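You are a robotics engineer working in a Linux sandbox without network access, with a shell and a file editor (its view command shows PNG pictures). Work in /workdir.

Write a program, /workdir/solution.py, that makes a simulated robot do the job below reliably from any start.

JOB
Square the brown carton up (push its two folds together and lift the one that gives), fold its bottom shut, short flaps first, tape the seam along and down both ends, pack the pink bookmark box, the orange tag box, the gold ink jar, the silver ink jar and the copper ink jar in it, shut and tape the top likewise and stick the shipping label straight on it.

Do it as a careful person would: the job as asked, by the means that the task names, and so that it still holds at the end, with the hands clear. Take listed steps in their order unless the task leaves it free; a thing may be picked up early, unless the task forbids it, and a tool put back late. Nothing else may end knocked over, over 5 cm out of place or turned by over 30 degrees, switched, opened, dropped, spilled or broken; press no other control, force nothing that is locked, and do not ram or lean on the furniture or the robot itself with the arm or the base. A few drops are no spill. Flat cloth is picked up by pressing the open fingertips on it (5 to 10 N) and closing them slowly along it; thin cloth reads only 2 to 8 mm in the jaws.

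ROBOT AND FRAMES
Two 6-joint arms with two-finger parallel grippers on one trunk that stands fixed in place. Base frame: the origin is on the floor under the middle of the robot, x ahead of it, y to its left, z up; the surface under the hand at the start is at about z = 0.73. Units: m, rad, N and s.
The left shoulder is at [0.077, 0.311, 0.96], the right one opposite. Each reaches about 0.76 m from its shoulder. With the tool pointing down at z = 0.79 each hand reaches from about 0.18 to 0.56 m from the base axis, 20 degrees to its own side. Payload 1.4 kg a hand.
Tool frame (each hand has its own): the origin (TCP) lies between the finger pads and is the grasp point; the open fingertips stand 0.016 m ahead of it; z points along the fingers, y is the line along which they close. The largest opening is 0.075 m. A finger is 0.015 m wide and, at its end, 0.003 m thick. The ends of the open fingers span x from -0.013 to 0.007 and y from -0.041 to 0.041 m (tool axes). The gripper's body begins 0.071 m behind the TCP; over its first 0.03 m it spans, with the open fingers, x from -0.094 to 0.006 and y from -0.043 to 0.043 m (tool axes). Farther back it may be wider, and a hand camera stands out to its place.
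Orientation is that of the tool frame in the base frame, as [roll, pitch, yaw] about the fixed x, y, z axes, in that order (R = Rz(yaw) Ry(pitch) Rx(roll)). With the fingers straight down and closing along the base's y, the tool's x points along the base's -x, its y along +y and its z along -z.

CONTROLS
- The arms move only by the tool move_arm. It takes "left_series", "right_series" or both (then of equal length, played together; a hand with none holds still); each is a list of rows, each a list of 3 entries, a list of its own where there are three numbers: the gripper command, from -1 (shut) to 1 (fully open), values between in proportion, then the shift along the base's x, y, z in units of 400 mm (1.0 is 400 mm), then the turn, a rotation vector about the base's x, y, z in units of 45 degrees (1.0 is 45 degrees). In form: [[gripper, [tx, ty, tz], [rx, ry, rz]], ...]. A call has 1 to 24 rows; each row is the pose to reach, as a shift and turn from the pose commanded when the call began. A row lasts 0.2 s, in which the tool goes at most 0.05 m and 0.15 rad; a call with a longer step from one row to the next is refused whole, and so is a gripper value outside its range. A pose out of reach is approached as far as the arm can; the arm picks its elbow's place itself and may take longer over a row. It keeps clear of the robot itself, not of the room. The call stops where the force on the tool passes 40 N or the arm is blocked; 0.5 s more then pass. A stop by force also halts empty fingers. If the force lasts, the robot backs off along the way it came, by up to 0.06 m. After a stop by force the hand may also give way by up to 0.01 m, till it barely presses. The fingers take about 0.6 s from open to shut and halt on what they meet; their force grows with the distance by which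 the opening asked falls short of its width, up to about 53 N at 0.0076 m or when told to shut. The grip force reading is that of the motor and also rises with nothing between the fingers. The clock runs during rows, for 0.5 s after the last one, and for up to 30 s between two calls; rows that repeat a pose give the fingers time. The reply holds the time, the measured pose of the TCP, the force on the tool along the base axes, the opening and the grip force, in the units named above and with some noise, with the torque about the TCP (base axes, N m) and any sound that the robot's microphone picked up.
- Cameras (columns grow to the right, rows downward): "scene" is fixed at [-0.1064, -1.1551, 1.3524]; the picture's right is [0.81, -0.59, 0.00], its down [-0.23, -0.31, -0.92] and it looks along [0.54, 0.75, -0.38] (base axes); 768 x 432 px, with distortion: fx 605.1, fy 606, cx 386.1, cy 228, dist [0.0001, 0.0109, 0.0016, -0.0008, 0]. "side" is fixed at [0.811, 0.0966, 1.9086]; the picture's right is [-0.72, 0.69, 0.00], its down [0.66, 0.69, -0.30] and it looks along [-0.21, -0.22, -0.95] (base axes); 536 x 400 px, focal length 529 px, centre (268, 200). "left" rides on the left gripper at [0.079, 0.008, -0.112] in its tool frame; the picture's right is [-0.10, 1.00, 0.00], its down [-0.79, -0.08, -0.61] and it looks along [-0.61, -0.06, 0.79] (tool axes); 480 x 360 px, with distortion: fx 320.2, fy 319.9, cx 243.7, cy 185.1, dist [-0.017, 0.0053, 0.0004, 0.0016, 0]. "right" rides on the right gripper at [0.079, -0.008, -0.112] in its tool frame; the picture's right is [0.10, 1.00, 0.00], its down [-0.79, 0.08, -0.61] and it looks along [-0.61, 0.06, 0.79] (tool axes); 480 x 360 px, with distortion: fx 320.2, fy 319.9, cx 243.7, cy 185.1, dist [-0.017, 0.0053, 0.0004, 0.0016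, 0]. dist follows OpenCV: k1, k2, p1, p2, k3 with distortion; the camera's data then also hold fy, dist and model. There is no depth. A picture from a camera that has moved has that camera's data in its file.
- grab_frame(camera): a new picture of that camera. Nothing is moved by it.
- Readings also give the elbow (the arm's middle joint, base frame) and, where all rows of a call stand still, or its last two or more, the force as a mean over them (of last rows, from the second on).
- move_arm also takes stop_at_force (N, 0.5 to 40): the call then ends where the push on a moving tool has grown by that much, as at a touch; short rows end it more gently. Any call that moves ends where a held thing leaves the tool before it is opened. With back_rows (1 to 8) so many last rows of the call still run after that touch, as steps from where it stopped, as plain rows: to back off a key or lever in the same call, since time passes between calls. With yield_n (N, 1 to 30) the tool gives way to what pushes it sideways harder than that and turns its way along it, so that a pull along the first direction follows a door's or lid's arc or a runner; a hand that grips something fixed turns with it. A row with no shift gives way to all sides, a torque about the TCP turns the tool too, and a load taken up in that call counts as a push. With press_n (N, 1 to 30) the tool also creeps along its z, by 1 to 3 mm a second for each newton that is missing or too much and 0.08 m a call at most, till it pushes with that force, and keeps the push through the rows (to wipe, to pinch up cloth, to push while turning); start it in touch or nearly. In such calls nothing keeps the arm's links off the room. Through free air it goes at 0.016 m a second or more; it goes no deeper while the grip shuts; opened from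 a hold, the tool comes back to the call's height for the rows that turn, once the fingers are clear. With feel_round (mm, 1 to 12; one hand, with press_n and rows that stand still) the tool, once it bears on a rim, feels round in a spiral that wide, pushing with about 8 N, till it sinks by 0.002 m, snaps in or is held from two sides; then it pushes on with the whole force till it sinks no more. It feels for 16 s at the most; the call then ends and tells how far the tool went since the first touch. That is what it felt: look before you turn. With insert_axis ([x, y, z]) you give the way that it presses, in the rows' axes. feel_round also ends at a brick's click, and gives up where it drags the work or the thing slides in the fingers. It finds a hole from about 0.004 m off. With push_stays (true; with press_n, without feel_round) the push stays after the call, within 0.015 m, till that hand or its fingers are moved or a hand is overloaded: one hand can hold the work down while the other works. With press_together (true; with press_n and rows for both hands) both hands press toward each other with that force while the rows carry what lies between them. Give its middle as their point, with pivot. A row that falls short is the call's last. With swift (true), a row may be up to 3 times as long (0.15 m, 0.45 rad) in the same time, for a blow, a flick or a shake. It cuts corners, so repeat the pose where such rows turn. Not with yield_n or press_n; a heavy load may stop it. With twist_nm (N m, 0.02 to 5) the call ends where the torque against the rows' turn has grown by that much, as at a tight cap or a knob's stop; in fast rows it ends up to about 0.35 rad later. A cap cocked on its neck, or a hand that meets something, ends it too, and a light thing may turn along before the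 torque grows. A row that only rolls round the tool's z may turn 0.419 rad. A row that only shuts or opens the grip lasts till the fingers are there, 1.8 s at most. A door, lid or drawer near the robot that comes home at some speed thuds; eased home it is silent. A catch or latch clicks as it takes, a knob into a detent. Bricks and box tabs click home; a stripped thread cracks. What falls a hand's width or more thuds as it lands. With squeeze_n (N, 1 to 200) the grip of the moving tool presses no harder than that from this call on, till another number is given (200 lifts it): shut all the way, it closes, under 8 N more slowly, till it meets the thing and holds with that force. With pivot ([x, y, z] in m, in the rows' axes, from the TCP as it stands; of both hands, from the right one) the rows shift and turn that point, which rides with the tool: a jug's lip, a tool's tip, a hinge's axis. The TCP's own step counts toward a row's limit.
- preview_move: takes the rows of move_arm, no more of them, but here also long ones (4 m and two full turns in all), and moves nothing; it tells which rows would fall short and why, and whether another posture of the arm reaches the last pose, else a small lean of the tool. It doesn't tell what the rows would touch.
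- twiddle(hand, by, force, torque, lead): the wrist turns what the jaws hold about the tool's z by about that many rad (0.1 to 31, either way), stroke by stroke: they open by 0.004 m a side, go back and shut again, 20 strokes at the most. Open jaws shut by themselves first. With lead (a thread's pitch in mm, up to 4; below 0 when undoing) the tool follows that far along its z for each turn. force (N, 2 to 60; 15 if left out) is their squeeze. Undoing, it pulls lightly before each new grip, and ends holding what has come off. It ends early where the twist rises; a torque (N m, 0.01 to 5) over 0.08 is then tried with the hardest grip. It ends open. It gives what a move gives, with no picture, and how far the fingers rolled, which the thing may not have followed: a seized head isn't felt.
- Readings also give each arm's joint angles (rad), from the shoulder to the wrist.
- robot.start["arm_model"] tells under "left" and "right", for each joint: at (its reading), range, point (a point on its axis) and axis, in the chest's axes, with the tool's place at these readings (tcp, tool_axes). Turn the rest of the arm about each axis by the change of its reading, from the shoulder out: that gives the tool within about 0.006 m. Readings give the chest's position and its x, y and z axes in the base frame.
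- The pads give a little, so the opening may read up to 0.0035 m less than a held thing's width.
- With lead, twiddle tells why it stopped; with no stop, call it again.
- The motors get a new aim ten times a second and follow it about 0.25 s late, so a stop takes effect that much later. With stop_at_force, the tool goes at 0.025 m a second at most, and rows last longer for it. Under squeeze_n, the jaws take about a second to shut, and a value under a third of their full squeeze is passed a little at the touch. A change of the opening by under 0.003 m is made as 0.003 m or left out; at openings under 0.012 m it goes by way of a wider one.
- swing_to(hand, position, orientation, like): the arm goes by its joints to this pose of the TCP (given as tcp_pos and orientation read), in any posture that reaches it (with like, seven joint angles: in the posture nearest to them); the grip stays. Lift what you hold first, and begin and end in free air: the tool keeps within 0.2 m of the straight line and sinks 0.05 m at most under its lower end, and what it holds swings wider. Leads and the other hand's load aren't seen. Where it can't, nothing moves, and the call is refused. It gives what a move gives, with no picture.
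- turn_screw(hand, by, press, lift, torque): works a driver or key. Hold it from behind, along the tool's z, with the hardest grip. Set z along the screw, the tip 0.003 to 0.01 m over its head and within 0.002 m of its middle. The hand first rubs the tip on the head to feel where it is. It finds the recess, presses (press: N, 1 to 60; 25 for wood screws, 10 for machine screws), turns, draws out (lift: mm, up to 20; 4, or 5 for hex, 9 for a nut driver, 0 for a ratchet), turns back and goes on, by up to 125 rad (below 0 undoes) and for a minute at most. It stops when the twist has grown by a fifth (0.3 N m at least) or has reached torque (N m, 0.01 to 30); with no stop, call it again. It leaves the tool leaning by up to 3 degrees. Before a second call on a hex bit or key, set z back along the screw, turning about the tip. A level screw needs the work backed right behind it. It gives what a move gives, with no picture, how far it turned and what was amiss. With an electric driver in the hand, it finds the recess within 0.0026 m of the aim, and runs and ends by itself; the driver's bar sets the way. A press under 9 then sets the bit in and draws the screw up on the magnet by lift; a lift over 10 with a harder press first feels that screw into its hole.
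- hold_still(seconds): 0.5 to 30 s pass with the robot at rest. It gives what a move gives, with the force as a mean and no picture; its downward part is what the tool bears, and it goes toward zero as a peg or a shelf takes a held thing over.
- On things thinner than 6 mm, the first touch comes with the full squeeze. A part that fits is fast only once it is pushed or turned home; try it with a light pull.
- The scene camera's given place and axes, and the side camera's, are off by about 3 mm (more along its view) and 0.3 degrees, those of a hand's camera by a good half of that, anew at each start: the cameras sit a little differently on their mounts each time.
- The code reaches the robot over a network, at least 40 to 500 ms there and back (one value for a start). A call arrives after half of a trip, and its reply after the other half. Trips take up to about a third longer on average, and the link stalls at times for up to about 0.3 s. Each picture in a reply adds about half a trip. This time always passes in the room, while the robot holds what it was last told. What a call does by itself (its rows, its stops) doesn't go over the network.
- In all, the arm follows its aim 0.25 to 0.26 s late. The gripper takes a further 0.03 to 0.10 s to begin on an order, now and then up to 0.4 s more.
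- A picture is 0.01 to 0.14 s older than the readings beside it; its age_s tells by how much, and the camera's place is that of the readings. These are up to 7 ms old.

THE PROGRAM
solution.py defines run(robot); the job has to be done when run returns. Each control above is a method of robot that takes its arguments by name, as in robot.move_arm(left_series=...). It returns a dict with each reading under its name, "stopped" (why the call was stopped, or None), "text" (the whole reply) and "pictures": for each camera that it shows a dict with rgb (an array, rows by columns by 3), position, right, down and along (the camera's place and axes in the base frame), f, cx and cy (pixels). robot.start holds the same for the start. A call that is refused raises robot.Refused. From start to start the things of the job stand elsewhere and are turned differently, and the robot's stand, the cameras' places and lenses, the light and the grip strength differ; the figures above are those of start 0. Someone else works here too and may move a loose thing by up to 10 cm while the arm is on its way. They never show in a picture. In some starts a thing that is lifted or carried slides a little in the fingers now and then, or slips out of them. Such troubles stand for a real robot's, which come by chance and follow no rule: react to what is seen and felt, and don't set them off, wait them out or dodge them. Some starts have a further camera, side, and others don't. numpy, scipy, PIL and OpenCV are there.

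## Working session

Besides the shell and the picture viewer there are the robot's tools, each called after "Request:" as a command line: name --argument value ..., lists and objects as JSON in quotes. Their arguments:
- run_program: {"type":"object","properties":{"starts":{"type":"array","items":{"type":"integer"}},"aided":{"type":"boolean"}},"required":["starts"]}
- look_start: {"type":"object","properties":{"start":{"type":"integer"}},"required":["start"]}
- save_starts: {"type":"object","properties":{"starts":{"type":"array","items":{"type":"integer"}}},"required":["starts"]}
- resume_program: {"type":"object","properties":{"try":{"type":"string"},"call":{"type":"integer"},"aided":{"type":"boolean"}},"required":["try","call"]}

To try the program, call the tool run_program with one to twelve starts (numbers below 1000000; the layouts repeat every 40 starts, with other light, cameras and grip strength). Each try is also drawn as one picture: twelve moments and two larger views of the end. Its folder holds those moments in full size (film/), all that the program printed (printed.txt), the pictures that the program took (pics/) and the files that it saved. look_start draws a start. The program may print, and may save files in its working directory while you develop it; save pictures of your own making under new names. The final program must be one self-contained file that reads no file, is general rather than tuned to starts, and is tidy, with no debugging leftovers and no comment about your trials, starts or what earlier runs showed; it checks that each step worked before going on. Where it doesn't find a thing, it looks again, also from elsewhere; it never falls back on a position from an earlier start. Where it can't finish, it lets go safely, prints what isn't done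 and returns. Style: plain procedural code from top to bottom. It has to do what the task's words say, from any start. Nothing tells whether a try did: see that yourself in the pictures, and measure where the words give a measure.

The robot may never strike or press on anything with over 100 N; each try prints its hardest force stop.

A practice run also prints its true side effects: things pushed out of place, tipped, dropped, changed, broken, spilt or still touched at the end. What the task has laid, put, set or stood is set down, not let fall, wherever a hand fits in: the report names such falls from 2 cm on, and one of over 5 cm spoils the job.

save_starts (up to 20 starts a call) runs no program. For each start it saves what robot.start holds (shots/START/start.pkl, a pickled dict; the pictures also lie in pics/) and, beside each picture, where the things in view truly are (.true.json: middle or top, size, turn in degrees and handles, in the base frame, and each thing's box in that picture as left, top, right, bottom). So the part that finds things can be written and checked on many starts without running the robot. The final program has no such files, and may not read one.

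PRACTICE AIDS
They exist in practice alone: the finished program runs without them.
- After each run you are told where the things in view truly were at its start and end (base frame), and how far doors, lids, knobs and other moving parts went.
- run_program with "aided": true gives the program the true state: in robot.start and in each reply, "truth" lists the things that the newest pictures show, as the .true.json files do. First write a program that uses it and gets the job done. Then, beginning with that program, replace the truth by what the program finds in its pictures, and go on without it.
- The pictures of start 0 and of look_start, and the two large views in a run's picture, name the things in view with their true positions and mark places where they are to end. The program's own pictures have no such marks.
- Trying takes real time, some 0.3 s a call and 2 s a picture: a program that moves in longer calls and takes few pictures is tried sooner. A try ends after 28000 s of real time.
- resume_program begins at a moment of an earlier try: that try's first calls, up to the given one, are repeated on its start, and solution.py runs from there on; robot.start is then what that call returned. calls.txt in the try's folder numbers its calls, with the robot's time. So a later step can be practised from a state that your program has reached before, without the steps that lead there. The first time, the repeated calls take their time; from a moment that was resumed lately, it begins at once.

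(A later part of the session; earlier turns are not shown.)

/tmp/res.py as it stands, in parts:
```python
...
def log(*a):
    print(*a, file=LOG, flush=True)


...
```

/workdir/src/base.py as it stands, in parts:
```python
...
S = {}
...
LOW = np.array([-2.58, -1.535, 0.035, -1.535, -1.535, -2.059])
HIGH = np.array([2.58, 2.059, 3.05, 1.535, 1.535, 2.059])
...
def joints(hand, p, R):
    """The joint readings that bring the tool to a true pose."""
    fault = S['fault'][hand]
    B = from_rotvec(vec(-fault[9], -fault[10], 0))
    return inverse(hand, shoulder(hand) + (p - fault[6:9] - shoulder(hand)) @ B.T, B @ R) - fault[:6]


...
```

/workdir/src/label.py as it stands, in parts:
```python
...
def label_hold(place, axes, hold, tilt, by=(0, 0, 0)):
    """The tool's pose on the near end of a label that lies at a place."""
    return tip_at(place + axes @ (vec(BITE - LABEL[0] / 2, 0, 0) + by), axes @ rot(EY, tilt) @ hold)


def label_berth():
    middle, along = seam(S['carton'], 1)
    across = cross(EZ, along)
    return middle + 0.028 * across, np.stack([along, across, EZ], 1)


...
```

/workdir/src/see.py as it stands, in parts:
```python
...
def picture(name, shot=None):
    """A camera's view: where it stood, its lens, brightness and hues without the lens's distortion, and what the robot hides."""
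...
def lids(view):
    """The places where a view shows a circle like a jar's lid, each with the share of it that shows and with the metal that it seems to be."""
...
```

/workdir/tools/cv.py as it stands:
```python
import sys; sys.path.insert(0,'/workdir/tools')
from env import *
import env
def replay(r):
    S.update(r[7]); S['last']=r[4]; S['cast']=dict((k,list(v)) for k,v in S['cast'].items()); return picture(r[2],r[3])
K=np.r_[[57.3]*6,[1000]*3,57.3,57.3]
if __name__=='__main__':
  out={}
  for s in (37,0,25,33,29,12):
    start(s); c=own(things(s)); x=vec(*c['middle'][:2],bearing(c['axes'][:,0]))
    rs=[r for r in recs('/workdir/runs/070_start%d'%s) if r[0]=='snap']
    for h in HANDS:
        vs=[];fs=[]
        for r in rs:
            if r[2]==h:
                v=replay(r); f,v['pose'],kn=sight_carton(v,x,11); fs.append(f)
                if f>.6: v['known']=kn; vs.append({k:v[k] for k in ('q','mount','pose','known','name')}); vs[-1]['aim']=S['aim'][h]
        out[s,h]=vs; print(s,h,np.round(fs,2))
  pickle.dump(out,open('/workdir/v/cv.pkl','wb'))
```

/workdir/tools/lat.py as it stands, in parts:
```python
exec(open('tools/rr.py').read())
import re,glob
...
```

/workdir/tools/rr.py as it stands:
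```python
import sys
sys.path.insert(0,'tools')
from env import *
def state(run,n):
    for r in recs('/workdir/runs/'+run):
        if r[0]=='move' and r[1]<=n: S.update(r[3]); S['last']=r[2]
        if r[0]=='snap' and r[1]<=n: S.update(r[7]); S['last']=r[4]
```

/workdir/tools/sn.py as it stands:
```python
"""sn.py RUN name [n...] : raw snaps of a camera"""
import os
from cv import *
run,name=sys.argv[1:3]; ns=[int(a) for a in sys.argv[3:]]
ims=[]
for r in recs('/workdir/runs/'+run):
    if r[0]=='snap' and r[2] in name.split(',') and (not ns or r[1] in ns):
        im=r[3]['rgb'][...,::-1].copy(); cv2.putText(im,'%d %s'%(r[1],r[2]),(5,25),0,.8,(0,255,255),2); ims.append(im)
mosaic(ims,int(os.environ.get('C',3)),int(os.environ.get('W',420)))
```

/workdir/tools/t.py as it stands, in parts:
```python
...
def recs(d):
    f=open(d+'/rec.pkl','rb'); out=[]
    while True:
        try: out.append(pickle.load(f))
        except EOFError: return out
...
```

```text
truly, at the end (base frame, m): brown carton middle [0.525, -0.161, 0.782], turned -64.0 degrees; pink bookmark box middle [0.496, -0.19, 0.749], turned 117.0 degrees; brown carton inside top [0.456, -0.195, 0.738], turned -64.0 degrees; orange tag box middle [0.443, -0.237, 0.753], turned 118.0 degrees; gold ink jar middle [0.517, -0.253, 0.781], turned 140.0 degrees; shipping label middle [0.485, -0.178, 0.835], turned -153.0 degrees; brown carton right top flap middle [0.489, -0.262, 0.829], turned to 89.8 degrees (shut 90.0, open 0.0); red tape gun middle [0.411, -0.587, 0.759], turned 45.0 degrees; brown carton back top flap middle [0.422, -0.213, 0.833], turned to 90.0 degrees (shut 90.0, open 0.0); brown carton right wall middle [0.506, -0.296, 0.782], turned to 89.5 degrees (shut 90.0, open 0.0); brown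 carton back wall middle [0.387, -0.23, 0.782], turned to 90.5 degrees (shut 90.0, open 0.0); brown carton front top flap middle [0.491, -0.178, 0.833], turned to 90.2 degrees (shut 90.0, open 0.0); brown carton right bottom flap middle [0.489, -0.262, 0.735], turned to 89.7 degrees (shut 90.0, open 0.0); brown carton back bottom flap middle [0.422, -0.213, 0.732], turned to 90.0 degrees (shut 90.0, open 0.0); brown carton left top flap middle [0.424, -0.129, 0.828], turned to 91.5 degrees (shut 90.0, open 0.0); orange t-shirt middle [0.651, 0.303, 0.766], its own corners (two of the hem, then the upper outer ends) [[0.655, 0.224, 0.735], [0.647, 0.296, 0.735], [0.749, 0.352, 0.735], [0.574, 0.248, 0.735]], the middle of its top edge [0.674, 0.387, 0.739], 21% lying open
truly, parts that move: brown carton front bottom flap turns from 90 (shut) to 0 (open) degrees: 0 at the start, -1 to 90.3 on the way, 90 at the end; brown carton left bottom flap turns from 90 (shut) to 0 (open) degrees: 0 at the start, -2.3 to 97.2 on the way, 89.7 at the end; brown carton left wall turns from 90 (shut) to 0 (open) degrees: 2 at the start, 2 to 135 on the way, 89.5 at the end; brown carton back bottom flap turns from 90 (shut) to 0 (open) degrees: 0 at the start, -5.1 to 90.3 on the way, 90 at the end; brown carton back wall turns from 90 (shut) to 0 (open) degrees: 178 at the start, 45 to 178 on the way, 90.5 at the end; brown carton front top flap turns from 90 (shut) to 0 (open) degrees: 0 at the start, 0 to 90.3 on the way, 90.2 at the end; brown carton left top flap turns from 90 (shut) to 0 (open) degrees: 0 at the start, -3.9 to 172 on the way, 91.5 at the end; brown carton back top flap turns from 90 (shut) to 0 (open) degrees: 0 at the start, -2.1 to 90.3 on the way, 90 at the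 end
While shutting and taping the bottom: the fingers missed the flap.
While shutting and taping the bottom: the fingers missed the flap.
While shutting and taping the bottom: the fingers missed the flap.
While laying the label on: a pose is out of the left arm's reach.
While laying the label on: the label is not in the fingers.
While laying the label on: the label is not in the fingers.
While laying the label on: the label is not in the fingers.
While laying the label on: the label is not in the fingers.
While laying the label on: the label is not in the fingers.
Not done: laying the label on; pressing the label on; putting the tape gun back.

start 373: the program ran to its end; ended at 1624 s after 907 calls; force stops 0; side effects: none; picture: runs/123_start373/film.png
truly, at the start (base frame, m): pink bookmark box middle [0.331, 0.064, 0.746], turned -90.0 degrees; brown carton inside top [0.341, -0.18, 0.808], turned -96.0 degrees; orange tag box middle [0.416, 0.065, 0.75], turned -90.0 degrees; gold ink jar middle [0.494, 0.13, 0.754], turned -90.0 degrees; silver ink jar middle [0.494, 0.066, 0.754], turned -90.0 degrees; copper ink jar middle [0.495, 0.002, 0.754], turned -90.0 degrees; shipping label middle [0.622, -0.008, 0.805], turned -106.0 degrees; brown carton left bottom flap middle [0.305, -0.141, 0.738], turned to 0.0 degrees (shut 90.0, open 0.0); brown carton front bottom flap middle [0.297, -0.176, 0.732], turned to 0.0 degrees (shut 90.0, open 0.0); brown carton left wall middle [0.389, -0.15, 0.738], turned to 2.0 degrees (shut 90.0, open 0.0); brown carton back bottom flap middle [0.282, -0.325, 0.741], turned to 0.0 degrees (shut 90.0, open 0.0); brown carton back wall middle [0.37, -0.334, 0.741], turned to 178.0 degrees (shut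 90.0, open 0.0); brown carton left top flap middle [0.474, -0.159, 0.738], turned to 0.0 degrees (shut 90.0, open 0.0); brown carton front top flap middle [0.474, -0.194, 0.732], turned to 0.0 degrees (shut 90.0, open 0.0); brown carton right bottom flap middle [0.282, -0.36, 0.734], turned to -0.0 degrees (shut 90.0, open 0.0); brown carton right wall middle [0.366, -0.369, 0.734], turned to 2.0 degrees (shut 90.0, open 0.0)
truly, at the end (base frame, m): brown carton middle [0.476, -0.153, 0.782], turned -44.0 degrees; pink bookmark box middle [0.465, -0.188, 0.749], turned 137.0 degrees; brown carton inside top [0.423, -0.209, 0.738], turned -44.0 degrees; orange tag box middle [0.434, -0.255, 0.753], turned -45.0 degrees; gold ink jar middle [0.501, -0.243, 0.781], turned 177.0 degrees; silver ink jar middle [0.461, -0.202, 0.781], turned -119.0 degrees; copper ink jar middle [0.45, -0.271, 0.789], turned -133.0 degrees; shipping label middle [0.441, -0.188, 0.835], turned -133.0 degrees; brown carton back top flap middle [0.396, -0.236, 0.833], turned to 89.9 degrees (shut 90.0, open 0.0); brown carton right top flap middle [0.476, -0.259, 0.829], turned to 89.8 degrees (shut 90.0, open 0.0); brown carton back wall middle [0.37, -0.264, 0.782], turned to 89.8 degrees (shut 90.0, open 0.0); brown carton right wall middle [0.504, -0.286, 0.782], turned to 90.2 degrees (shut 90.0, open 0.0); brown carton front top flap middle [0.45, -0.181, 0.833], turned to 90.2 degrees (shut 90.0, open 0.0); brown carton left top flap middle [0.37, -0.158, 0.828], turned to 91.9 degrees (shut 90.0, open 0.0); brown carton back bottom flap middle [0.396, -0.236, 0.732], turned to 90.0 degrees (shut 90.0, open 0.0); red tape gun middle [0.485, -0.627, 0.759], turned 23.0 degrees
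truly, parts that move: brown carton left bottom flap turns from 90 (shut) to 0 (open) degrees: 0 at the start, -0.1 to 99 on the way, 89.7 at the end; brown carton front bottom flap turns from 90 (shut) to 0 (open) degrees: 0 at the start, 0 to 90.3 on the way, 90 at the end; brown carton left wall turns from 90 (shut) to 0 (open) degrees: 2 at the start, 2 to 135 on the way, 90.2 at the end; brown carton back bottom flap turns from 90 (shut) to 0 (open) degrees: 0 at the start, -17.9 to 90.2 on the way, 90 at the end; brown carton back wall turns from 90 (shut) to 0 (open) degrees: 178 at the start, 45 to 178 on the way, 89.8 at the end; brown carton left top flap turns from 90 (shut) to 0 (open) degrees: 0 at the start, -2.4 to 172 on the way, 91.9 at the end; brown carton front top flap turns from 90 (shut) to 0 (open) degrees: 0 at the start, -18.7 to 90.3 on the way, 90.2 at the end; brown carton right bottom flap turns from 90 (shut) to 0 (open) degrees: -0 at the start, -5.3 to 172 on the way, 89.7 at the end
While shutting and taping the top: the flap does not fold.
The carton is packed, taped and labelled.
```

```bash
cd /workdir && cat > tb.sh <<'E'
#!/bin/bash
# tb.sh run k n : n lines before the k-th TROUBLE
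cd /workdir; f=runs/$1/log.txt; l=$(grep -n TROUBLE $f | sed -n "$2p" | cut -d: -f1); sed -n "$((l-$3)),$((l+${4:-0}))p" $f | grep -v "^travel" | sed -E 's/\. /  /g; s/\.\]/]/g; s/ +/ /g; s/\[ /[/g' | cut -c1-${W:-140}
E
chmod +x tb.sh; echo 354; ./tb.sh 123_start354 1 8; echo 356; ./tb.sh 123_start356 2 7; echo; ./tb.sh 123_start356 3 16 10;  grep -n "jar \|packed\|pack \|relay" runs/123_start356/log.txt | cut -c1-130 | head -50
```

```text
354
 fit gun [0.4534 -0.6748 -3.4182] found 0.65 doubt 2.0 [('right', 461)] ERR 0 -3 -0
 #157 r [375 -695 760] e [3 0 2] F [0 0 0] w50.0/0 
 #158 r [375 -695 747] e [3 -0 4] F [0 0 2] w50.0/0 
 #159 r [373 -696 745] e [1 -1 2] F [1 -0 2] w50.0/0 
 #160 r [372 -696 744] e [0 -1 1] F [0 1 5] w21.9/52 
 #161 r [372 -695 770] e [0 0 -13] F [0 1 -6] w21.9/52 
 #162 r [396 -626 790] e [5 7 7] F [2 -0 1] w0.0/36 stopped in row 10 (right hand): the held thing left the tool; the comm
TROUBLE 162 the right arm was stopped on its way
356
 #333 r [417 -639 746] e [3 -2 3] F [-1 -1 2] w49.7/0 
 #334 r [414 -639 742] e [0 -2 -1] F [-0 1 1] w49.7/0 
 #335 r [412 -637 742] e [-1 -1 -1] F [0 -0 4] w21.8/58 
 #336 r [412 -635 774] e [-2 2 -9] F [-0 0 -5] w21.8/58 
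 #337 r [562 -476 867] e [112 24 87] F [-0 -0 -0] w0.0/40 stopped in row 6 (right hand): the held thing left the tool; the comma
 #338 l [378 -139 904] e [-10 -6 -6] F [-4 3 11] w50.5/0 
TROUBLE 338 the right arm was stopped on its way

 #676 l [385 357 990] e [0 0 0] F [2 -0 2] w0.0/12 
 #677 r [611 76 845] e [11 -27 40] F [-6 -4 1] w60.8/0 
 #678 r [597 104 805] e [-3 1 -0] F [-5 -4 1] w60.8/0 
 #679 r [601 106 812] e [2 3 7] F [-6 -4 0] w60.8/0 
 #680 r [601 103 809] e [2 -0 4] F [-2 -2 1] w60.8/0 
 #681 r [600 102 804] e [1 -1 -1] F [-1 -1 2] w60.8/0 
 #682 r [598 100 780] e [-0 -2 -3] F [1 1 0] w60.8/0 
 #683 r [601 100 757] e [3 -1 2] F [-2 -1 2] w60.8/0 
 #684 r [596 103 754] e [-2 2 -1] F [-1 -0 1] w60.8/0 
 #685 r [594 102 751] e [-4 1 -4] F [-2 -2 3] w38.0/21 
 #686 r [592 100 794] e [-6 -1 -21] F [-1 -0 -3] w38.0/21 
 #687 r [618 75 912] e [188 35 107] F [1 0 0] w4.5/0 stopped in row 6 (right hand): the held thing left the tool; the comma
 ! heard: thud
TROUBLE 687 the right arm was stopped on its way
 #688 r [619 75 912] e [0 -0 -0] F [-0 0 -1] w20.0/0 
 #689 r [618 74 928] e [-1 -1 -13] F [0 -0 -2] w20.0/0 
 #690 l [384 357 989] e [-1 -0 -1] F [3 1 1] w0.0/12 
 #691 l [385 357 1018] e [0 0 -2] F [-3 0 -2] w0.0/12 
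 #692 l [383 357 988] e [-2 -1 -2] F [2 1 1] w0.0/13 
 #693 r [359 -438 991] e [-0 2 1] F [3 -0 2] w20.0/0 
STEP packing the silver ink jar 693 1488.9
 jar silver [0.547 0.031 0 ] sure 0.61 ERR -38 6 0
94:  jar gold [0.5995 0.04   0.    ] sure 1.47 ERR 2 -129 0
95:  jar copper [0.5995 0.103  0.    ] sure 0.89 ERR 2 62 0
101:  jar copper [0.601 0.166 0.   ] sure 0.89 ERR 3 125 0
105:  jar copper [0.601 0.166 0.   ] sure 0.89 ERR 3 125 0
109:  jar copper [0.601 0.166 0.   ] sure 0.89 ERR 3 125 0
113:  jar copper [0.601 0.166 0.   ] sure 0.89 ERR 3 125 0
118:  jar copper [0.601 0.166 0.   ] sure 1.22 ERR 3 125 0
119:  jar silver [0.5995 0.103  0.    ] sure 1.48 ERR 2 -2 0
861:relay rpink cost 5.7 [  0.53  -0.06 -15.  ]
884:pack pink cost 2.0 5.8
909:packed pink (array([ 17.,  38., -34.]), 0.749, 0, -0.14981076429830864)
918:relay lorange cost 1.5 [ 0.45  0.08 90.  ]
939:pack orange cost 1.2 16.7
970:packed orange (array([ 38., -23., -30.]), 0.753, 0, 1.008486781350257)
972:STEP packing the gold ink jar 623 1327.2
979:pack gold cost 0.0 0.2
984:  jar gold [0.5953 0.0378 0.    ] sure 0.70 ERR -3 -131 0
985:  jar gold [0.5953 0.0378 0.    ] sure 0.70 ERR -3 -131 0
986:  jar gold [0.5953 0.0378 0.    ] sure 0.70 ERR -3 -131 0
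992:  jar gold [0.598 0.037 0.   ] sure 1.23 ERR 0 -132 0
1019:packed gold (array([-164.,  373.,  -29.]), 0.754, 0, -43.95262469737244)
1020:MARK packing the gold ink jar 660
1021:STEP packing the silver ink jar 660 1411.2
1028:relay rsilver cost 1.3 [0.43 0.04 0.  ]
1036:  jar silver [0.5999 0.0991 0.    ] sure 0.84 ERR 2 -6 0
1037:  jar silver [0.5999 0.0991 0.    ] sure 0.84 ERR 2 -6 0
1038:  jar silver [0.5999 0.0991 0.    ] sure 0.84 ERR 2 -6 0
1044:  jar silver [0.598  0.1015 0.    ] sure 1.48 ERR 0 -4 0
1070:STEP packing the silver ink jar 693 1488.9
1071:  jar silver [0.547 0.031 0.   ] sure 0.61 ERR -38 6 0
1075:  jar silver [0.547 0.031 0.   ] sure 0.61 ERR -38 6 0
1079:  jar silver [0.586 0.022 0.   ] sure 0.75 ERR 1 -3 0
1085:  jar silver [0.5875 0.0325 0.    ] sure 0.89 ERR 3 7 0
1091:  jar silver [0.5875 0.0325 0.    ] sure 0.89 ERR 3 7 0
1095:  jar silver [0.5875 0.0325 0.    ] sure 0.89 ERR 3 7 0
1101:  jar silver [0.5875 0.0325 0.    ] sure 0.89 ERR 3 7 0
1105:  jar silver [0.5875 0.0325 0.    ] sure 0.89 ERR 3 7 0
1109:  jar silver [0.5875 0.034  0.    ] sure 0.92 ERR 3 9 0
1115:  jar silver [0.5875 0.034  0.    ] sure 0.92 ERR 3 9 0
1123:  jar silver [0.5875 0.034  0.    ] sure 0.92 ERR 3 9 0
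1127:  jar silver [0.5875 0.034  0.    ] sure 0.92 ERR 3 9 0
1133:  jar silver [0.5875 0.034  0.    ] sure 0.92 ERR 3 9 0
1138:  jar silver [0.5875 0.034  0.    ] sure 0.92 ERR 3 9 0
1142:TROUBLE 731 the silver ink jar is not to be found
1151:STEP packing the silver ink jar 737 1567.0
1152:  jar silver [0.547 0.031 0.   ] sure 0.61 ERR -38 6 0
1156:  jar silver [0.547 0.031 0.   ] sure 0.61 ERR -38 6 0
1160:  jar silver [0.5875 0.025  0.    ] sure 0.73 ERR 3 -0 0
1166:  jar silver [0.589  0.0325 0.    ] sure 0.89 ERR 4 7 0
1172:  jar silver [0.589  0.0325 0.    ] sure 0.89 ERR 4 7 0
```

```bash
cd /workdir && sed -n '/^def lids/,$p' src/see.py; sed -n 1070,1100p runs/123_start356/log.txt | grep -v "^travel" | cut -c1-100; C=3 W=480 python3 tools/sn.py 123_start356 left,right $(seq 694 712)
```

```text
def lids(view):
    """The places where a view shows a circle like a jar's lid, each with the share of it that shows and with the metal that it seems to be."""
    if 'lids' not in view:
        grid = np.stack(np.broadcast_arrays(*np.ix_(np.arange(0.16, 0.84, 0.0015), np.arange(-0.8, 0.45, 0.0015)), TABLE + 0.0425), -1)
        uv, view['lids'] = pixels(view, grid)[0], []
        look, hues = sample(view['look'], uv), cv2.blur(sample(view['hues'], uv), (13, 13)) - colour_cast(view)[:2]
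        # Squared as complex numbers, the slopes of an edge are the same whichever of its sides is the brighter.
        slope = np.square(np.gradient(look, axis=0) + 1j * np.gradient(look, axis=1)).sum(-1)
        slope *= cv2.erode(sample(view['free'], uv), np.ones((3, 3))) / (np.abs(slope) + (0.02 * look[..., 0] + 0.7) ** 2)
        at = 0.0015 * (np.arange(-15, 16)[:, None] + 1j * np.arange(-15, 16))
        ring = np.exp(-((np.abs(at) - 0.0187) / 0.0015) ** 2)
        ring = ring / ring.sum() * np.exp(2j * np.angle(at))
        share = cv2.filter2D(slope.real, -1, ring.real) + cv2.filter2D(slope.imag, -1, ring.imag)
        for i, j in np.argwhere((share > 0.4) & (share == cv2.dilate(share, np.ones((21, 21))))):
            a, b = hues[i, j]
            view['lids'].append((grid[i, j], share[i, j], 'silver' if a + b < 0.12 else 'gold' if b > 1.7 * a else 'copper'))
    return view['lids']


def ranged(view, at):
    """The place of a lid that is seen from close by and at a slant, where its size tells its distance better than its height does."""
    sight = at - view['pose'][0]
    if np.linalg.norm(sight) > 0.22:
        return at
    rays, radii = np.array([heading(a) for a in range(0, 360, 6)]), np.arange(0.0155, 0.0222, 0.0001)
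    slope = np.linalg.norm(np.gradient(sample(view['look'], pixels(view, at + radii[:, None, None] * rays)[0]), axis=0), axis=-1)
    rim, weight = radii[cv2.GaussianBlur(slope, (1, 9), 0).argmax(0)], 1 - 0.8 * (rays @ heading(bearing(sight))) ** 2
    x, y, radius = least_squares(lambda x: weight * (rays[:, :2] @ x[:2] + x[2] - rim), vec(0, 0, 0.0183), loss='cauchy', f_scale=0.0003).x
    return at + vec(x, y, 0) + sight * np.clip(0.0183 / radius - 1, -0.1, 0.1) * (1 - unit(sight)[2] ** 2)
STEP packing the silver ink jar 693 1488.9
  jar silver [0.547 0.031 0.   ] sure 0.61 ERR -38 6 0
aim left 0.3 [ 0.19 -0.1  -0.98] 0.34
  #696 l [549. 104. 937.] e [-3. -3.  1.] F [-4.  4. -2.] w0.0/13 
  jar silver [0.547 0.031 0.   ] sure 0.61 ERR -38 6 0
aim left 0.7 [ 0.09  0.01 -1.  ] 0.34
  #698 l [514.  17. 942.] e [-4. -3.  4.] F [-5.  6. -2.] w0.0/12 
  jar silver [0.586 0.022 0.   ] sure 0.75 ERR 1 -3 0
aim left 0.1 [ 0.07 -0.35 -0.93] 0.34
  #700 l [561.  81. 922.] e [-0.  4. -9.] F [ 6. -4.  1.] w0.0/13 
anchor left
  #701 l [560.  81. 920.] e [ -1.   3. -12.] F [ 6. -3.  2.] w0.0/13 
  jar silver [0.5875 0.0325 0.    ] sure 0.89 ERR 3 7 0
aim left 0.5 [ 0.27  0.02 -0.96] 0.34
  #703 l [519.  18. 919.] e [ -3.  -3. -10.] F [ 4. -5. -1.] w0.0/13 
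anchor left
  #704 l [520.  19. 920.] e [-2. -2. -9.] F [ 4. -5. -0.] w0.0/12 
  jar silver [0.5875 0.0325 0.    ] sure 0.89 ERR 3 7 0
aim left 0.3 [ 0.19 -0.1  -0.98] 0.34
  #706 l [536. 161. 931.] e [ 2.  5. -5.] F [ 4. -3.  1.] w0.0/12 
  jar silver [0.5875 0.0325 0.    ] sure 0.89 ERR 3 7 0
aim left 0.8 [ 0.27  0.02 -0.96] 0.34
  #708 l [519.  14. 929.] e [-4. -7. -1.] F [-4.  5.  0.] w0.0/12 
anchor left
  #709 l [519.  14. 930.] e [-3. -7.  0.] F [-2.  2. -0.] w0.0/12 
```

View /workdir/v/a.png

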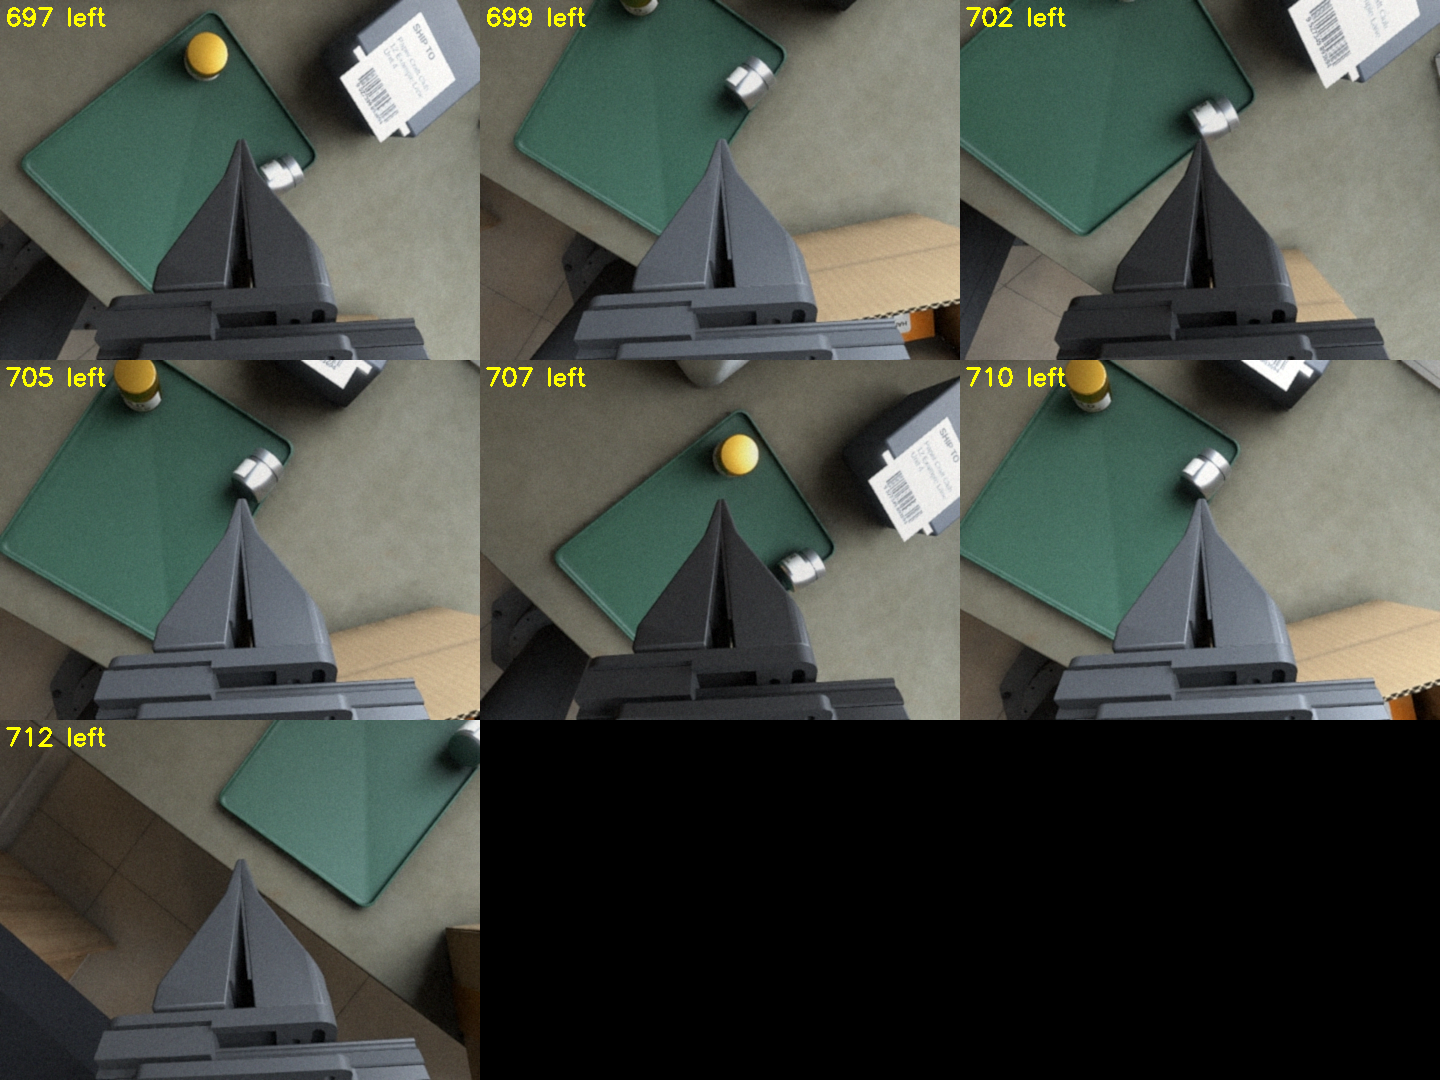

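```bash
cd /workdir && cat > /tmp/t6.py <<'E'
exec(open('tools/rr.py').read())
import glob
src=open('src/see.py').read()
exec(src[src.index('def lids'):src.index('def ranged')].replace("'silver' if a + b < 0.12 else 'gold' if b > 1.7 * a else 'copper'","(a,b)"))
for d in sorted(glob.glob('runs/123_start*')+glob.glob('runs/119_start3[34]*')):
    rows={}
    for r in recs('/workdir/'+d):
        if r[1]>56: break
        if r[0]=='snap' and r[2]=='left' and r[1]>10:
            t=r[5]; t=t['things'] if isinstance(t,dict) else t
            T={x['name'].split()[0]:np.array(x['centre']) for x in t if 'ink jar' in x['name']}
            if len(T)<2: continue
            S.update(r[7]); S['last']=r[4]; v=picture('left',r[3])
            for at,sh,(a,b) in lids(v):
                for n,p in T.items():
                    if np.linalg.norm((at-p)[:2])<0.015 and sh>0.6 and n!='silver': rows.setdefault(n,[]).append('%.0f/%.1f'%(np.degrees(np.arctan2(b,a)),np.hypot(a,b)))
    print(d[-3:],' | '.join(n+' '+' '.join(v[:5]) for n,v in sorted(rows.items())))
E
python3 /tmp/t6.py; grep -n "JARS\|jar" src/survey.py
```

```text
335 copper -13/0.1 30/0.4 46/0.6 45/0.9 47/0.9 | gold 73/0.6 70/0.9
336 copper 59/0.4 | gold 73/0.8
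339 copper 43/0.7 | gold 76/0.9
340 copper 49/0.6 | gold 76/0.8
341 copper 47/0.8 49/0.9 | gold 71/1.0
342 copper 33/0.6 48/0.6 45/0.8 | gold 72/0.8
344 copper 55/0.3 50/0.7 | gold 79/0.6
345 copper 30/0.4 49/0.6 | gold 74/0.9
347 copper 48/0.7 | gold 74/0.8
348 copper 50/0.6 45/0.8 59/0.2 | gold 72/0.9 78/0.5
352 copper 49/0.6 | gold 72/0.9
353 copper 32/0.5 76/0.3 47/0.8 | gold 66/0.8 72/1.0 72/0.9
354 copper 46/0.8 50/0.7 47/0.9 50/0.7 | gold 73/0.9 72/0.9
355 copper 47/0.8 | gold 73/0.9
356 copper 65/0.2 48/0.7 | gold 74/0.9 74/0.8
357 copper 48/0.8 | gold 72/1.0
358 copper 53/0.4 48/0.7 | gold 72/0.8
359 copper 75/0.3 50/0.8 49/0.8 | gold 75/0.9
361 copper 51/0.6 47/0.8 | gold 73/0.9
362 copper 45/0.7 18/0.3 46/0.8 | gold 74/0.9
366 copper 33/0.3 49/0.7 | gold 73/0.9
373 copper 59/0.2 | gold 73/0.9
```

```bash
cd /workdir && cat src/label.py; ./tb.sh 123_start366 4 40 14
```

```text
# ---------------------------------------------------------------- the label

LABEL, BITE = vec(0.1, 0.076, 0), 0.015


def label_hold(place, axes, hold, tilt, by=(0, 0, 0)):
    """The tool's pose on the near end of a label that lies at a place."""
    return tip_at(place + axes @ (vec(BITE - LABEL[0] / 2, 0, 0) + by), axes @ rot(EY, tilt) @ hold)


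def label_berth():
    middle, along = seam(S['carton'], 1)
    across = cross(EZ, along)
    return middle + 0.028 * across, np.stack([along, across, EZ], 1)


def label_in(view, place, axes):
    """The share of the label's rim that a view shows near a place, and its place and axes. It holds more blue than anything round it."""
    best = -1, None
    blue = cv2.morphologyEx(np.log(np.maximum(view['look'] @ vec(1, -1 / 9, -1 / 3), 1)), cv2.MORPH_CLOSE, np.ones((7, 7)))
    grid, rims = np.moveaxis(np.mgrid[-130:131, -130:131, 0:1][..., 0], 0, 2) * 0.001, np.zeros((2, 101, 77))
    rims[0, 0], rims[0, -1], rims[1, :, 0], rims[1, :, -1] = 1, -1, 1, -1
    for turn in np.arange(-30, 31):
        A = axes @ rot(EZ, turn)
        uv = pixels(view, place + grid @ A.T)[0]
        rises = np.tanh(np.array(np.gradient(sample(blue, uv))) / 0.03) * sample(view['free'], uv)
        share = sum(cv2.filter2D(rise, -1, rim, borderType=cv2.BORDER_CONSTANT) for rise, rim in zip(rises, rims)) / np.abs(rims).sum()
        best = max(best, (share.max(), (place + A @ grid.reshape(-1, 3)[share.argmax()], A)), key=lambda fit: fit[0])
    return best


def label_held():
    """The label is too thin for the fingers' opening to tell, but they squeeze it harder than they do each other."""
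    return width('left') < 0.002 and S['last']['left_finger_force'] > S['empty'] + 5


def take_label():
    """The left hand draws the label off its feeder, with a hold in which it can also lay it on the carton."""
    park('right')
    seek('label', [look_down(S['at']['label'], hand='left')])
    fed, berth = placed(S['at']['label'], TABLE + 0.075), label_berth()
    holds = [rot(EZ, yaw) @ frame(EX, side * EY) for yaw in range(-40, 41, 10) for side in (-1, 1)]
    ways = [(abs(hold[1, 2]), [label_hold(*fed, hold, 12, by) + (hold,) for by in ((-0.05, 0, 0), (-0.004, 0, 0), (-0.06, 0, 0.015), (-0.11, 0, 0.07))]
             + [label_hold(*berth, hold, tilt, (0, 0, up)) + (hold,) for tilt, up in ((12, 0.06), (25, 0.008))]) for hold in holds]
    way, cost = easiest('left', ways, obstacles('label') + S['things']['label'][:1], 0.01)
    hold = S['bite'] = way[0][2]
    log('label', 'cost %.1f' % cost, hold[:, 2], hold[:, 0])
    open_to('left', 0.02)
    travel('left', way[0][:2])
    grip('left', 0, rows=4, squeeze_n=200)
    S['empty'] = S['last']['left_finger_force']
    open_to('left', 0.042)
    for by in (-0.03, 0, 0), (0, 0, 0):
        go('left', label_hold(*fed, hold, 12, by), step=0.01)
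        settle('left')
    grip('left', 0, rows=4)
    must(label_held(), 'the fingers missed the label')
    go('left', *[label_hold(*fed, hold, 12, by) for by in ((-0.02, 0, 0.004), (-0.06, 0, 0.015))], step=0.006)
    go('left', label_hold(*fed, hold, 12, (-0.11, 0, 0.07)), step=0.012)
    must(label_held(), 'the label slipped from the fingers')


def lay_label():
    """The left hand lays the label on the carton, and lets go of it once the right one holds it down."""
    must(label_held(), 'the label is not in the fingers')
    S['held']['left'] = np.array([[x, 0, z, 0.02] for x in (-0.02, 0.02) for z in (0.04, 0.085)])
    view_carton(hand='right')
    berth, hold = label_berth(), S['bite']
    travel('left', label_hold(*berth, hold, 12, (0, 0, 0.08)))
    settle('left')
    hanging = berth[0] + 0.06 * EZ, berth[1] @ rot(EY, 18)
    open_to('right', 0.075)
    aim_camera('right', hanging[0], -EZ, 0.3)
    share, (_, axes) = label_in(picture('right'), *hanging)
    askew = bearing(axes[:, 0] @ hanging[1])
    log('  hanging', 'share %.2f askew %.0f' % (share, askew))
    if share > 0.55:
        hold = rot(EZ, -askew) @ hold
    mark('over')
    for tilt, by in ((12, (0.004, 0, 0.045)), (12, (0.003, 0, 0.025)), (18, (0.001, 0, 0.012)), (25, (0, 0, 0.004))):
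        go('left', label_hold(*berth, hold, tilt, by), step=0.006)
    let_off('left')
    settle('left', tries=1)
    bear('right', [berth[0] + 0.02 * berth[1][:, 0]], 6, [S['want']['left']])
    open_to('left', 0.012)
    go('left', label_hold(*berth, hold, 25, (0, 0, 0.009)), rest=3)
    go('left', label_hold(*berth, hold, 25, (-0.05, 0, 0.01)), step=0.005)
    go('left', label_hold(*berth, hold, 25, (-0.07, 0, 0.04)))
    park('left')
    lift_off('right')


def find_label():
    """The place and axes of the label on the carton."""
    open_to('right', 0.075)
    for distance, toward in (0.3, -EZ), (0.36, heading(60) - 2 * EZ):
        aim_camera('right', label_berth()[0], toward, distance)
        share, found = label_in(picture('right'), *label_berth())
        log('  label', 'share %.2f' % share, error('label', vec(*found[0][:2], bearing(found[1][:, 0]))))
        if share > 0.5:
            return found
    raise Trouble('the label is not on the carton')


def press_label():
    """Presses the label on all over with the right fingertips, from its middle outward."""
    place, axes = find_label()
    spots = [place + axes @ (0.38 * LABEL * vec(a, b, 0)) for a, b in ((0, 0), (-1, 0), (-1, 1), (0, 1), (1, 1), (1, 0), (1, -1), (0, -1), (-1, -1))]
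    spots = [at for at in spots if gaps(at - 0.003 * EZ, plates(S['carton'])) < 0.003]
    S['grip']['right'] = -1
    cost = np.max([pose_costs('right', *touching(at + rise * EZ, tool_axes(), -EZ), obstacles('carton'), None, 0, plates(S['carton']))
                   for at in spots for rise in (0, 0.02)], 0) + 3 * (1 + tool_axes()[:, 2, 2]) ** 2
    R = tool_axes()[cost.argmin()]
    log('rub', 'cost %.1f' % cost.min())
    travel('right', touching(place + 0.03 * EZ, R, -EZ))
    for at in spots:
        above = touching(at + 0.018 * EZ, R, -EZ)
        go('right', above, shifted(above, -0.015 * EZ), touching(at, R, -EZ) + (-6 * EZ,), step=0.012, rest=2)
        go('right', above + (0 * EZ,), step=0.012, rest=0)
    lift_off('right')
    view_carton(hand='right')
    askew = wrap(bearing(find_label()[1][:, 0]) - bearing(S['carton']['axes'][:, 0]), 180)
    if abs(askew) > 10:
        print('Not done: the label is stuck on %.0f degrees askew.' % abs(askew))
 #892 l [537 -29 808] e [-0 -2 3] F [-3 4 5] w42.1/0 
 #893 l [539 -25 807] e [1 1 2] F [-3 3 3] w42.2/0 
 #894 l [536 -27 801] e [-1 -1 -4] F [-2 2 2] w42.2/0 
 #895 l [566 -23 802] e [-1 0 -3] F [-4 3 2] w42.2/0 
 #896 l [567 -21 804] e [0 1 -1] F [-2 2 0] w42.3/0 
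 #897 l [567 -22 804] e [0 0 -1] F [-1 2 -0] w42.3/1 
 #898 l [568 -23 805] e [1 -0 0] F [-2 1 0] w0.3/52 
 #899 l [504 -27 805] e [-3 4 -15] F [2 -0 -0] w0.3/52 
 #900 l [456 -35 867] e [-1 2 -8] F [2 -1 -2] w0.3/52 
MARK taking the label 901
STEP laying the label on 901 1700.5
aim right 0.0 [0.28 0.32 -0.91] 0.36
 #902 r [365 -276 968] e [-2 -0 1] F [0 1 1] w0.0/40 
 see #904 0 ['sc', 'ri'] found 0.72 [456 -194 783] yaw 116 open 90 [90 90 90 90 90 90 90 90] ERR [-0 1 1] rot [-0 0 -0] open 0 flaps [90 90 
 #905 r [358 -439 989] e [-1 1 -1] F [-1 -0 -2] w0.0/40 
 #906 l [465 -151 919] e [-0 -0 3] F [-4 1 2] w0.3/52 
 #907 l [464 -151 918] e [-1 -1 3] F [-4 3 1] w0.3/52 
 #908 l [465 -150 912] e [-0 0 -3] F [-5 2 1] w0.3/52 
 #909 l [467 -151 914] e [2 -0 -1] F [-1 1 -1] w0.3/52 
aim right 0.6 [0.19 0.1 -0.98] 0.255
 #910 r [439 -270 990] e [-11 -91 -8] F [-4 -2 -1] w75.0/0 
 #911 r [450 -180 997] e [-1 -0 -2] F [-3 -3 -1] w75.0/0 
 hanging share 0.78 askew 0
MARK over 913
 #914 l [470 -154 883] e [3 0 3] F [-4 2 2] w0.3/52 
 #915 l [470 -153 863] e [3 0 2] F [-4 2 2] w0.3/52 
 #916 l [467 -151 845] e [2 1 -2] F [-1 1 -2] w0.3/52 
 #917 l [467 -151 839] e [2 -1 -0] F [-0 0 -1] w0.3/52 
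 #918 l [467 -151 839] e [2 -0 -1] F [0 -0 -2] w0.3/52 
bear right cost 0.0
 #919 r [461 -198 884] e [-29 1 13] F [-4 -1 1] w0.0/37 
 #920 r [490 -200 872] e [1 -0 0] F [-5 -1 -1] w0.0/37 
 #921 r [488 -200 841] e [-2 -0 1] F [1 0 1] w0.0/38 
 #922 r [486 -201 834] e [-3 -1 -2] F [1 -2 10] w0.0/38 
 #923 l [467 -151 841] e [2 -1 -4] F [0 -1 -1] w12.2/0 
TROUBLE 923 a pose is out of the left arm's reach
 #924 r [486 -201 834] e [-3 -1 -2] F [2 -0 9] w0.0/37 
 #925 r [482 -198 902] e [2 1 2] F [-0 0 0] w0.0/37 
 #926 r [480 -199 909] e [-1 1 -2] F [0 -0 -2] w0.0/38 
 #927 l [467 -153 847] e [1 -2 3] F [0 -0 -1] w27.2/0 
 #928 l [479 -104 874] e [0 1 -2] F [0 0 2] w27.2/0 
 #929 l [477 -103 873] e [-2 2 -13] F [3 -2 -3] w27.2/0 
 #930 l [559 192 927] e [174 -165 -63] F [2 -1 0] w27.2/0 
 #931 l [384 358 989] e [-1 0 -1] F [3 -0 1] w27.2/0 
 #932 r [358 -439 990] e [-1 1 -0] F [2 -0 2] w0.0/37 
STEP laying the label on 932 1765.4
TROUBLE 932 the label is not in the fingers
 #933 r [359 -439 990] e [-0 0 -0] F [2 -1 1] w0.0/38 
```

```bash
cd /workdir && for r in 366 352; do grep -n "see #\|MARK\|TROUBLE" runs/123_start$r/log.txt | sed -E 's/ +/ /g; s/found.*\[ ([0-9]+)\. +(-[0-9]+)\. +[0-9]+\.\] yaw (-?[0-9]+) open ([0-9]+).*/\1 \2 yaw \3 o\4/; s/\[.sc.*\]//' | cut -d: -f2 | awk '/packing the copper/{f=1} f' | tr '\n' ';' | cut -c1-1200; echo; done; cat > /tmp/t7.py <<'E'
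exec(open('tools/rr.py').read())
state('123_start366',923)
print(np.degrees(S['want']['left']).round(0))
berth=label_berth(); hold=S['bite']
for by in ((0,0,0.009),(-0.025,0,0.01),(-0.05,0,0.01),(-0.07,0,0.04)): print(np.degrees(joints('left',*label_hold(*berth,hold,25,by))).round(0))
print(np.degrees(LOW).round(),np.degrees(HIGH).round())
E
python3 /tmp/t7.py; ./tb.sh 123_start366 1 22;  ./tb.sh 123_start366 2 9; ./tb.sh 123_start366 3 9
```

```text
MARK packing the copper ink jar 698; see #701 0  430 -204 yaw 134 o90; see #717 0  432 -201 yaw 133 o90; see #730 0  431 -202 yaw 131 o90;MARK creased 732; see #746 0  431 -196 yaw 130 o90; see #766 0  432 -198 yaw 129 o90; see #773 0  432 -196 yaw 129 o90;MARK first 774; see #796 0  431 -199 yaw 130 o90; see #808 0  433 -197 yaw 129 o90;MARK shut 809;MARK steady 847; see #874 0  432 -196 yaw 129 o90;MARK shutting and taping the top 884;MARK taking the label 901; see #904 0  456 -194 yaw 116 o90;MARK over 913;TROUBLE 923 a pose is out of the left arm's reach;TROUBLE 932 the label is not in the fingers;TROUBLE 938 the label is not in the fingers;TROUBLE 944 the label is not in the fingers;TROUBLE 950 the label is not in the fingers;TROUBLE 956 the label is not in the fingers;

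MARK packing the copper ink jar 586; see #589 0  427 -236 yaw 140 o90; see #601 0  431 -216 yaw 131 o90; see #616 0  430 -219 yaw 130 o90; see #630 0  436 -221 yaw 129 o90;MARK creased 632; see #646 0  435 -222 yaw 129 o90; see #670 0  436 -221 yaw 129 o90; see #677 0  435 -222 yaw 129 o90;MARK first 678; see #692 0  435 -221 yaw 129 o90; see #704 0  437 -219 yaw 129 o90;MARK shut 705;MARK steady 742; see #769 0  436 -220 yaw 129 o90;MARK shutting and taping the top 779;MARK taking the label 798; see #801 0  458 -219 yaw 117 o89;MARK over 808;MARK laying the label on 824; see #852 0  457 -221 yaw 117 o89;MARK pressing the label on 857;MARK putting the tape gun back 876;

[-34.  54.  82.   0. -64. 116.]
[-34.  54.  82.   0. -64. 116.]
[-33.  50.  89.  -0. -65. 118.]
[-31.  47.  96.  -0. -66. 122.]
[-30.  40.  99.   6. -66. 125.]
[-148.  -88.    2.  -88.  -88. -118.] [148. 118. 175.  88.  88. 118.]
 #205 r [380 -171 867] e [-5 -0 -5] F [-1 0 4] w75.0/0 
 #206 r [377 -166 866] e [-2 -1 -6] F [3 0 2] w44.3/2 
 #207 r [374 -162 867] e [-1 -3 -5] F [0 -0 1] w18.7/3 stopped in row 4 (right hand): the held thing left the tool; the comma
 #208 r [372 -159 867] e [-2 -1 -6] F [0 -0 -2] w7.7/14 
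 #209 r [371 -159 867] e [-3 -0 -6] F [-1 -0 -0] w20.2/2 
 #210 r [375 -164 868] e [-4 0 -4] F [-3 -2 1] w45.2/0 
 #211 r [380 -169 867] e [-5 1 -5] F [-3 -1 0] w75.0/0 
 #212 r [376 -161 928] e [-1 1 -1] F [-0 1 -2] w75.0/0 
 #213 r [377 -160 972] e [0 1 -2] F [-1 -0 -2] w75.0/0 
aim left 0.0 [0.23 -0.77 -0.59] 0.44
 #214 l [365 18 1041] e [-2 -0 0] F [-2 2 -3] w0.0/38 
 see #216 0 ['sc', 'le'] found 0.86 [429 -191 857] yaw -48 open 87 [-1 -1 3 88 1 -0 -1 1] ERR [-1 4 1] rot [-0 -0 -0] open -0 flaps [0 0 -1 
 #217 l [385 360 989] e [-0 3 -1] F [4 1 2] w0.0/37 
MARK creased 218
tuck 1 cost 17.0 [0 17 0 0 0 3 4 7 8 9 9 7 6 0]
 #219 r [452 -316 1008] e [-2 -0 -1] F [2 -1 2] w40.1/0 
 #220 r [455 -314 1009] e [0 1 0] F [-1 0 -0] w40.1/0 
 #221 r [472 -307 982] e [7 -1 18] F [-1 -2 6] w40.1/0 
 #222 r [472 -306 982] e [7 -0 18] F [-2 -2 6] w0.0/23 
TROUBLE 222 the fingers missed the flap
 #255 r [457 -272 900] e [3 -1 1] F [-2 -1 4] w50.0/1 
 #256 r [457 -272 900] e [3 -1 1] F [-2 -0 5] w50.0/1 
 see #257 0 ['sc'] found 0.79 [432 -189 857] yaw -50 open 90 [-0 98 3 92 9 0 -2 1] ERR [2 19 1] rot [0 -0 -1] open 2 flaps [0 94 -0 91 0 0 0
tuck 0 cost 0.0 [0 0 0 0 0 0 0 0 0 0 0 0 0]
 #258 l [428 -70 1013] e [-5 -1 -1] F [0 -0 3] w40.0/0 
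 #259 l [433 -67 1011] e [1 2 -3] F [-2 2 -0] w40.0/0 
 #260 l [448 -81 983] e [6 -2 15] F [0 1 3] w40.0/0 
 #261 l [446 -79 974] e [5 1 6] F [-0 2 2] w0.0/29 
TROUBLE 261 the fingers missed the flap
 #309 r [451 -257 897] e [1 -3 -2] F [-2 -1 2] w50.4/1 
 #310 r [451 -257 897] e [1 -3 -2] F [-2 -2 2] w50.4/1 
 see #311 0 ['sc'] found 0.81 [434 -170 857] yaw -47 open 90 [-1 98 3 92 8 0 -0 1] ERR [1 17 1] rot [0 -0 -1] open 2 flaps [0 97 -1 91 0 0 1
tuck 0 cost 0.0 [0 0 0 0 0 0 0 0 0 0 0 0 0]
 #312 l [424 -51 1012] e [-5 -2 -1] F [1 -0 2] w40.0/0 
 #313 l [429 -48 1012] e [-0 1 -1] F [-0 -1 2] w40.0/0 
 #314 l [442 -63 983] e [4 -3 15] F [0 -0 2] w40.0/0 
 #315 l [441 -61 973] e [3 -1 5] F [-0 1 2] w0.0/0 
TROUBLE 315 the fingers missed the flap
```

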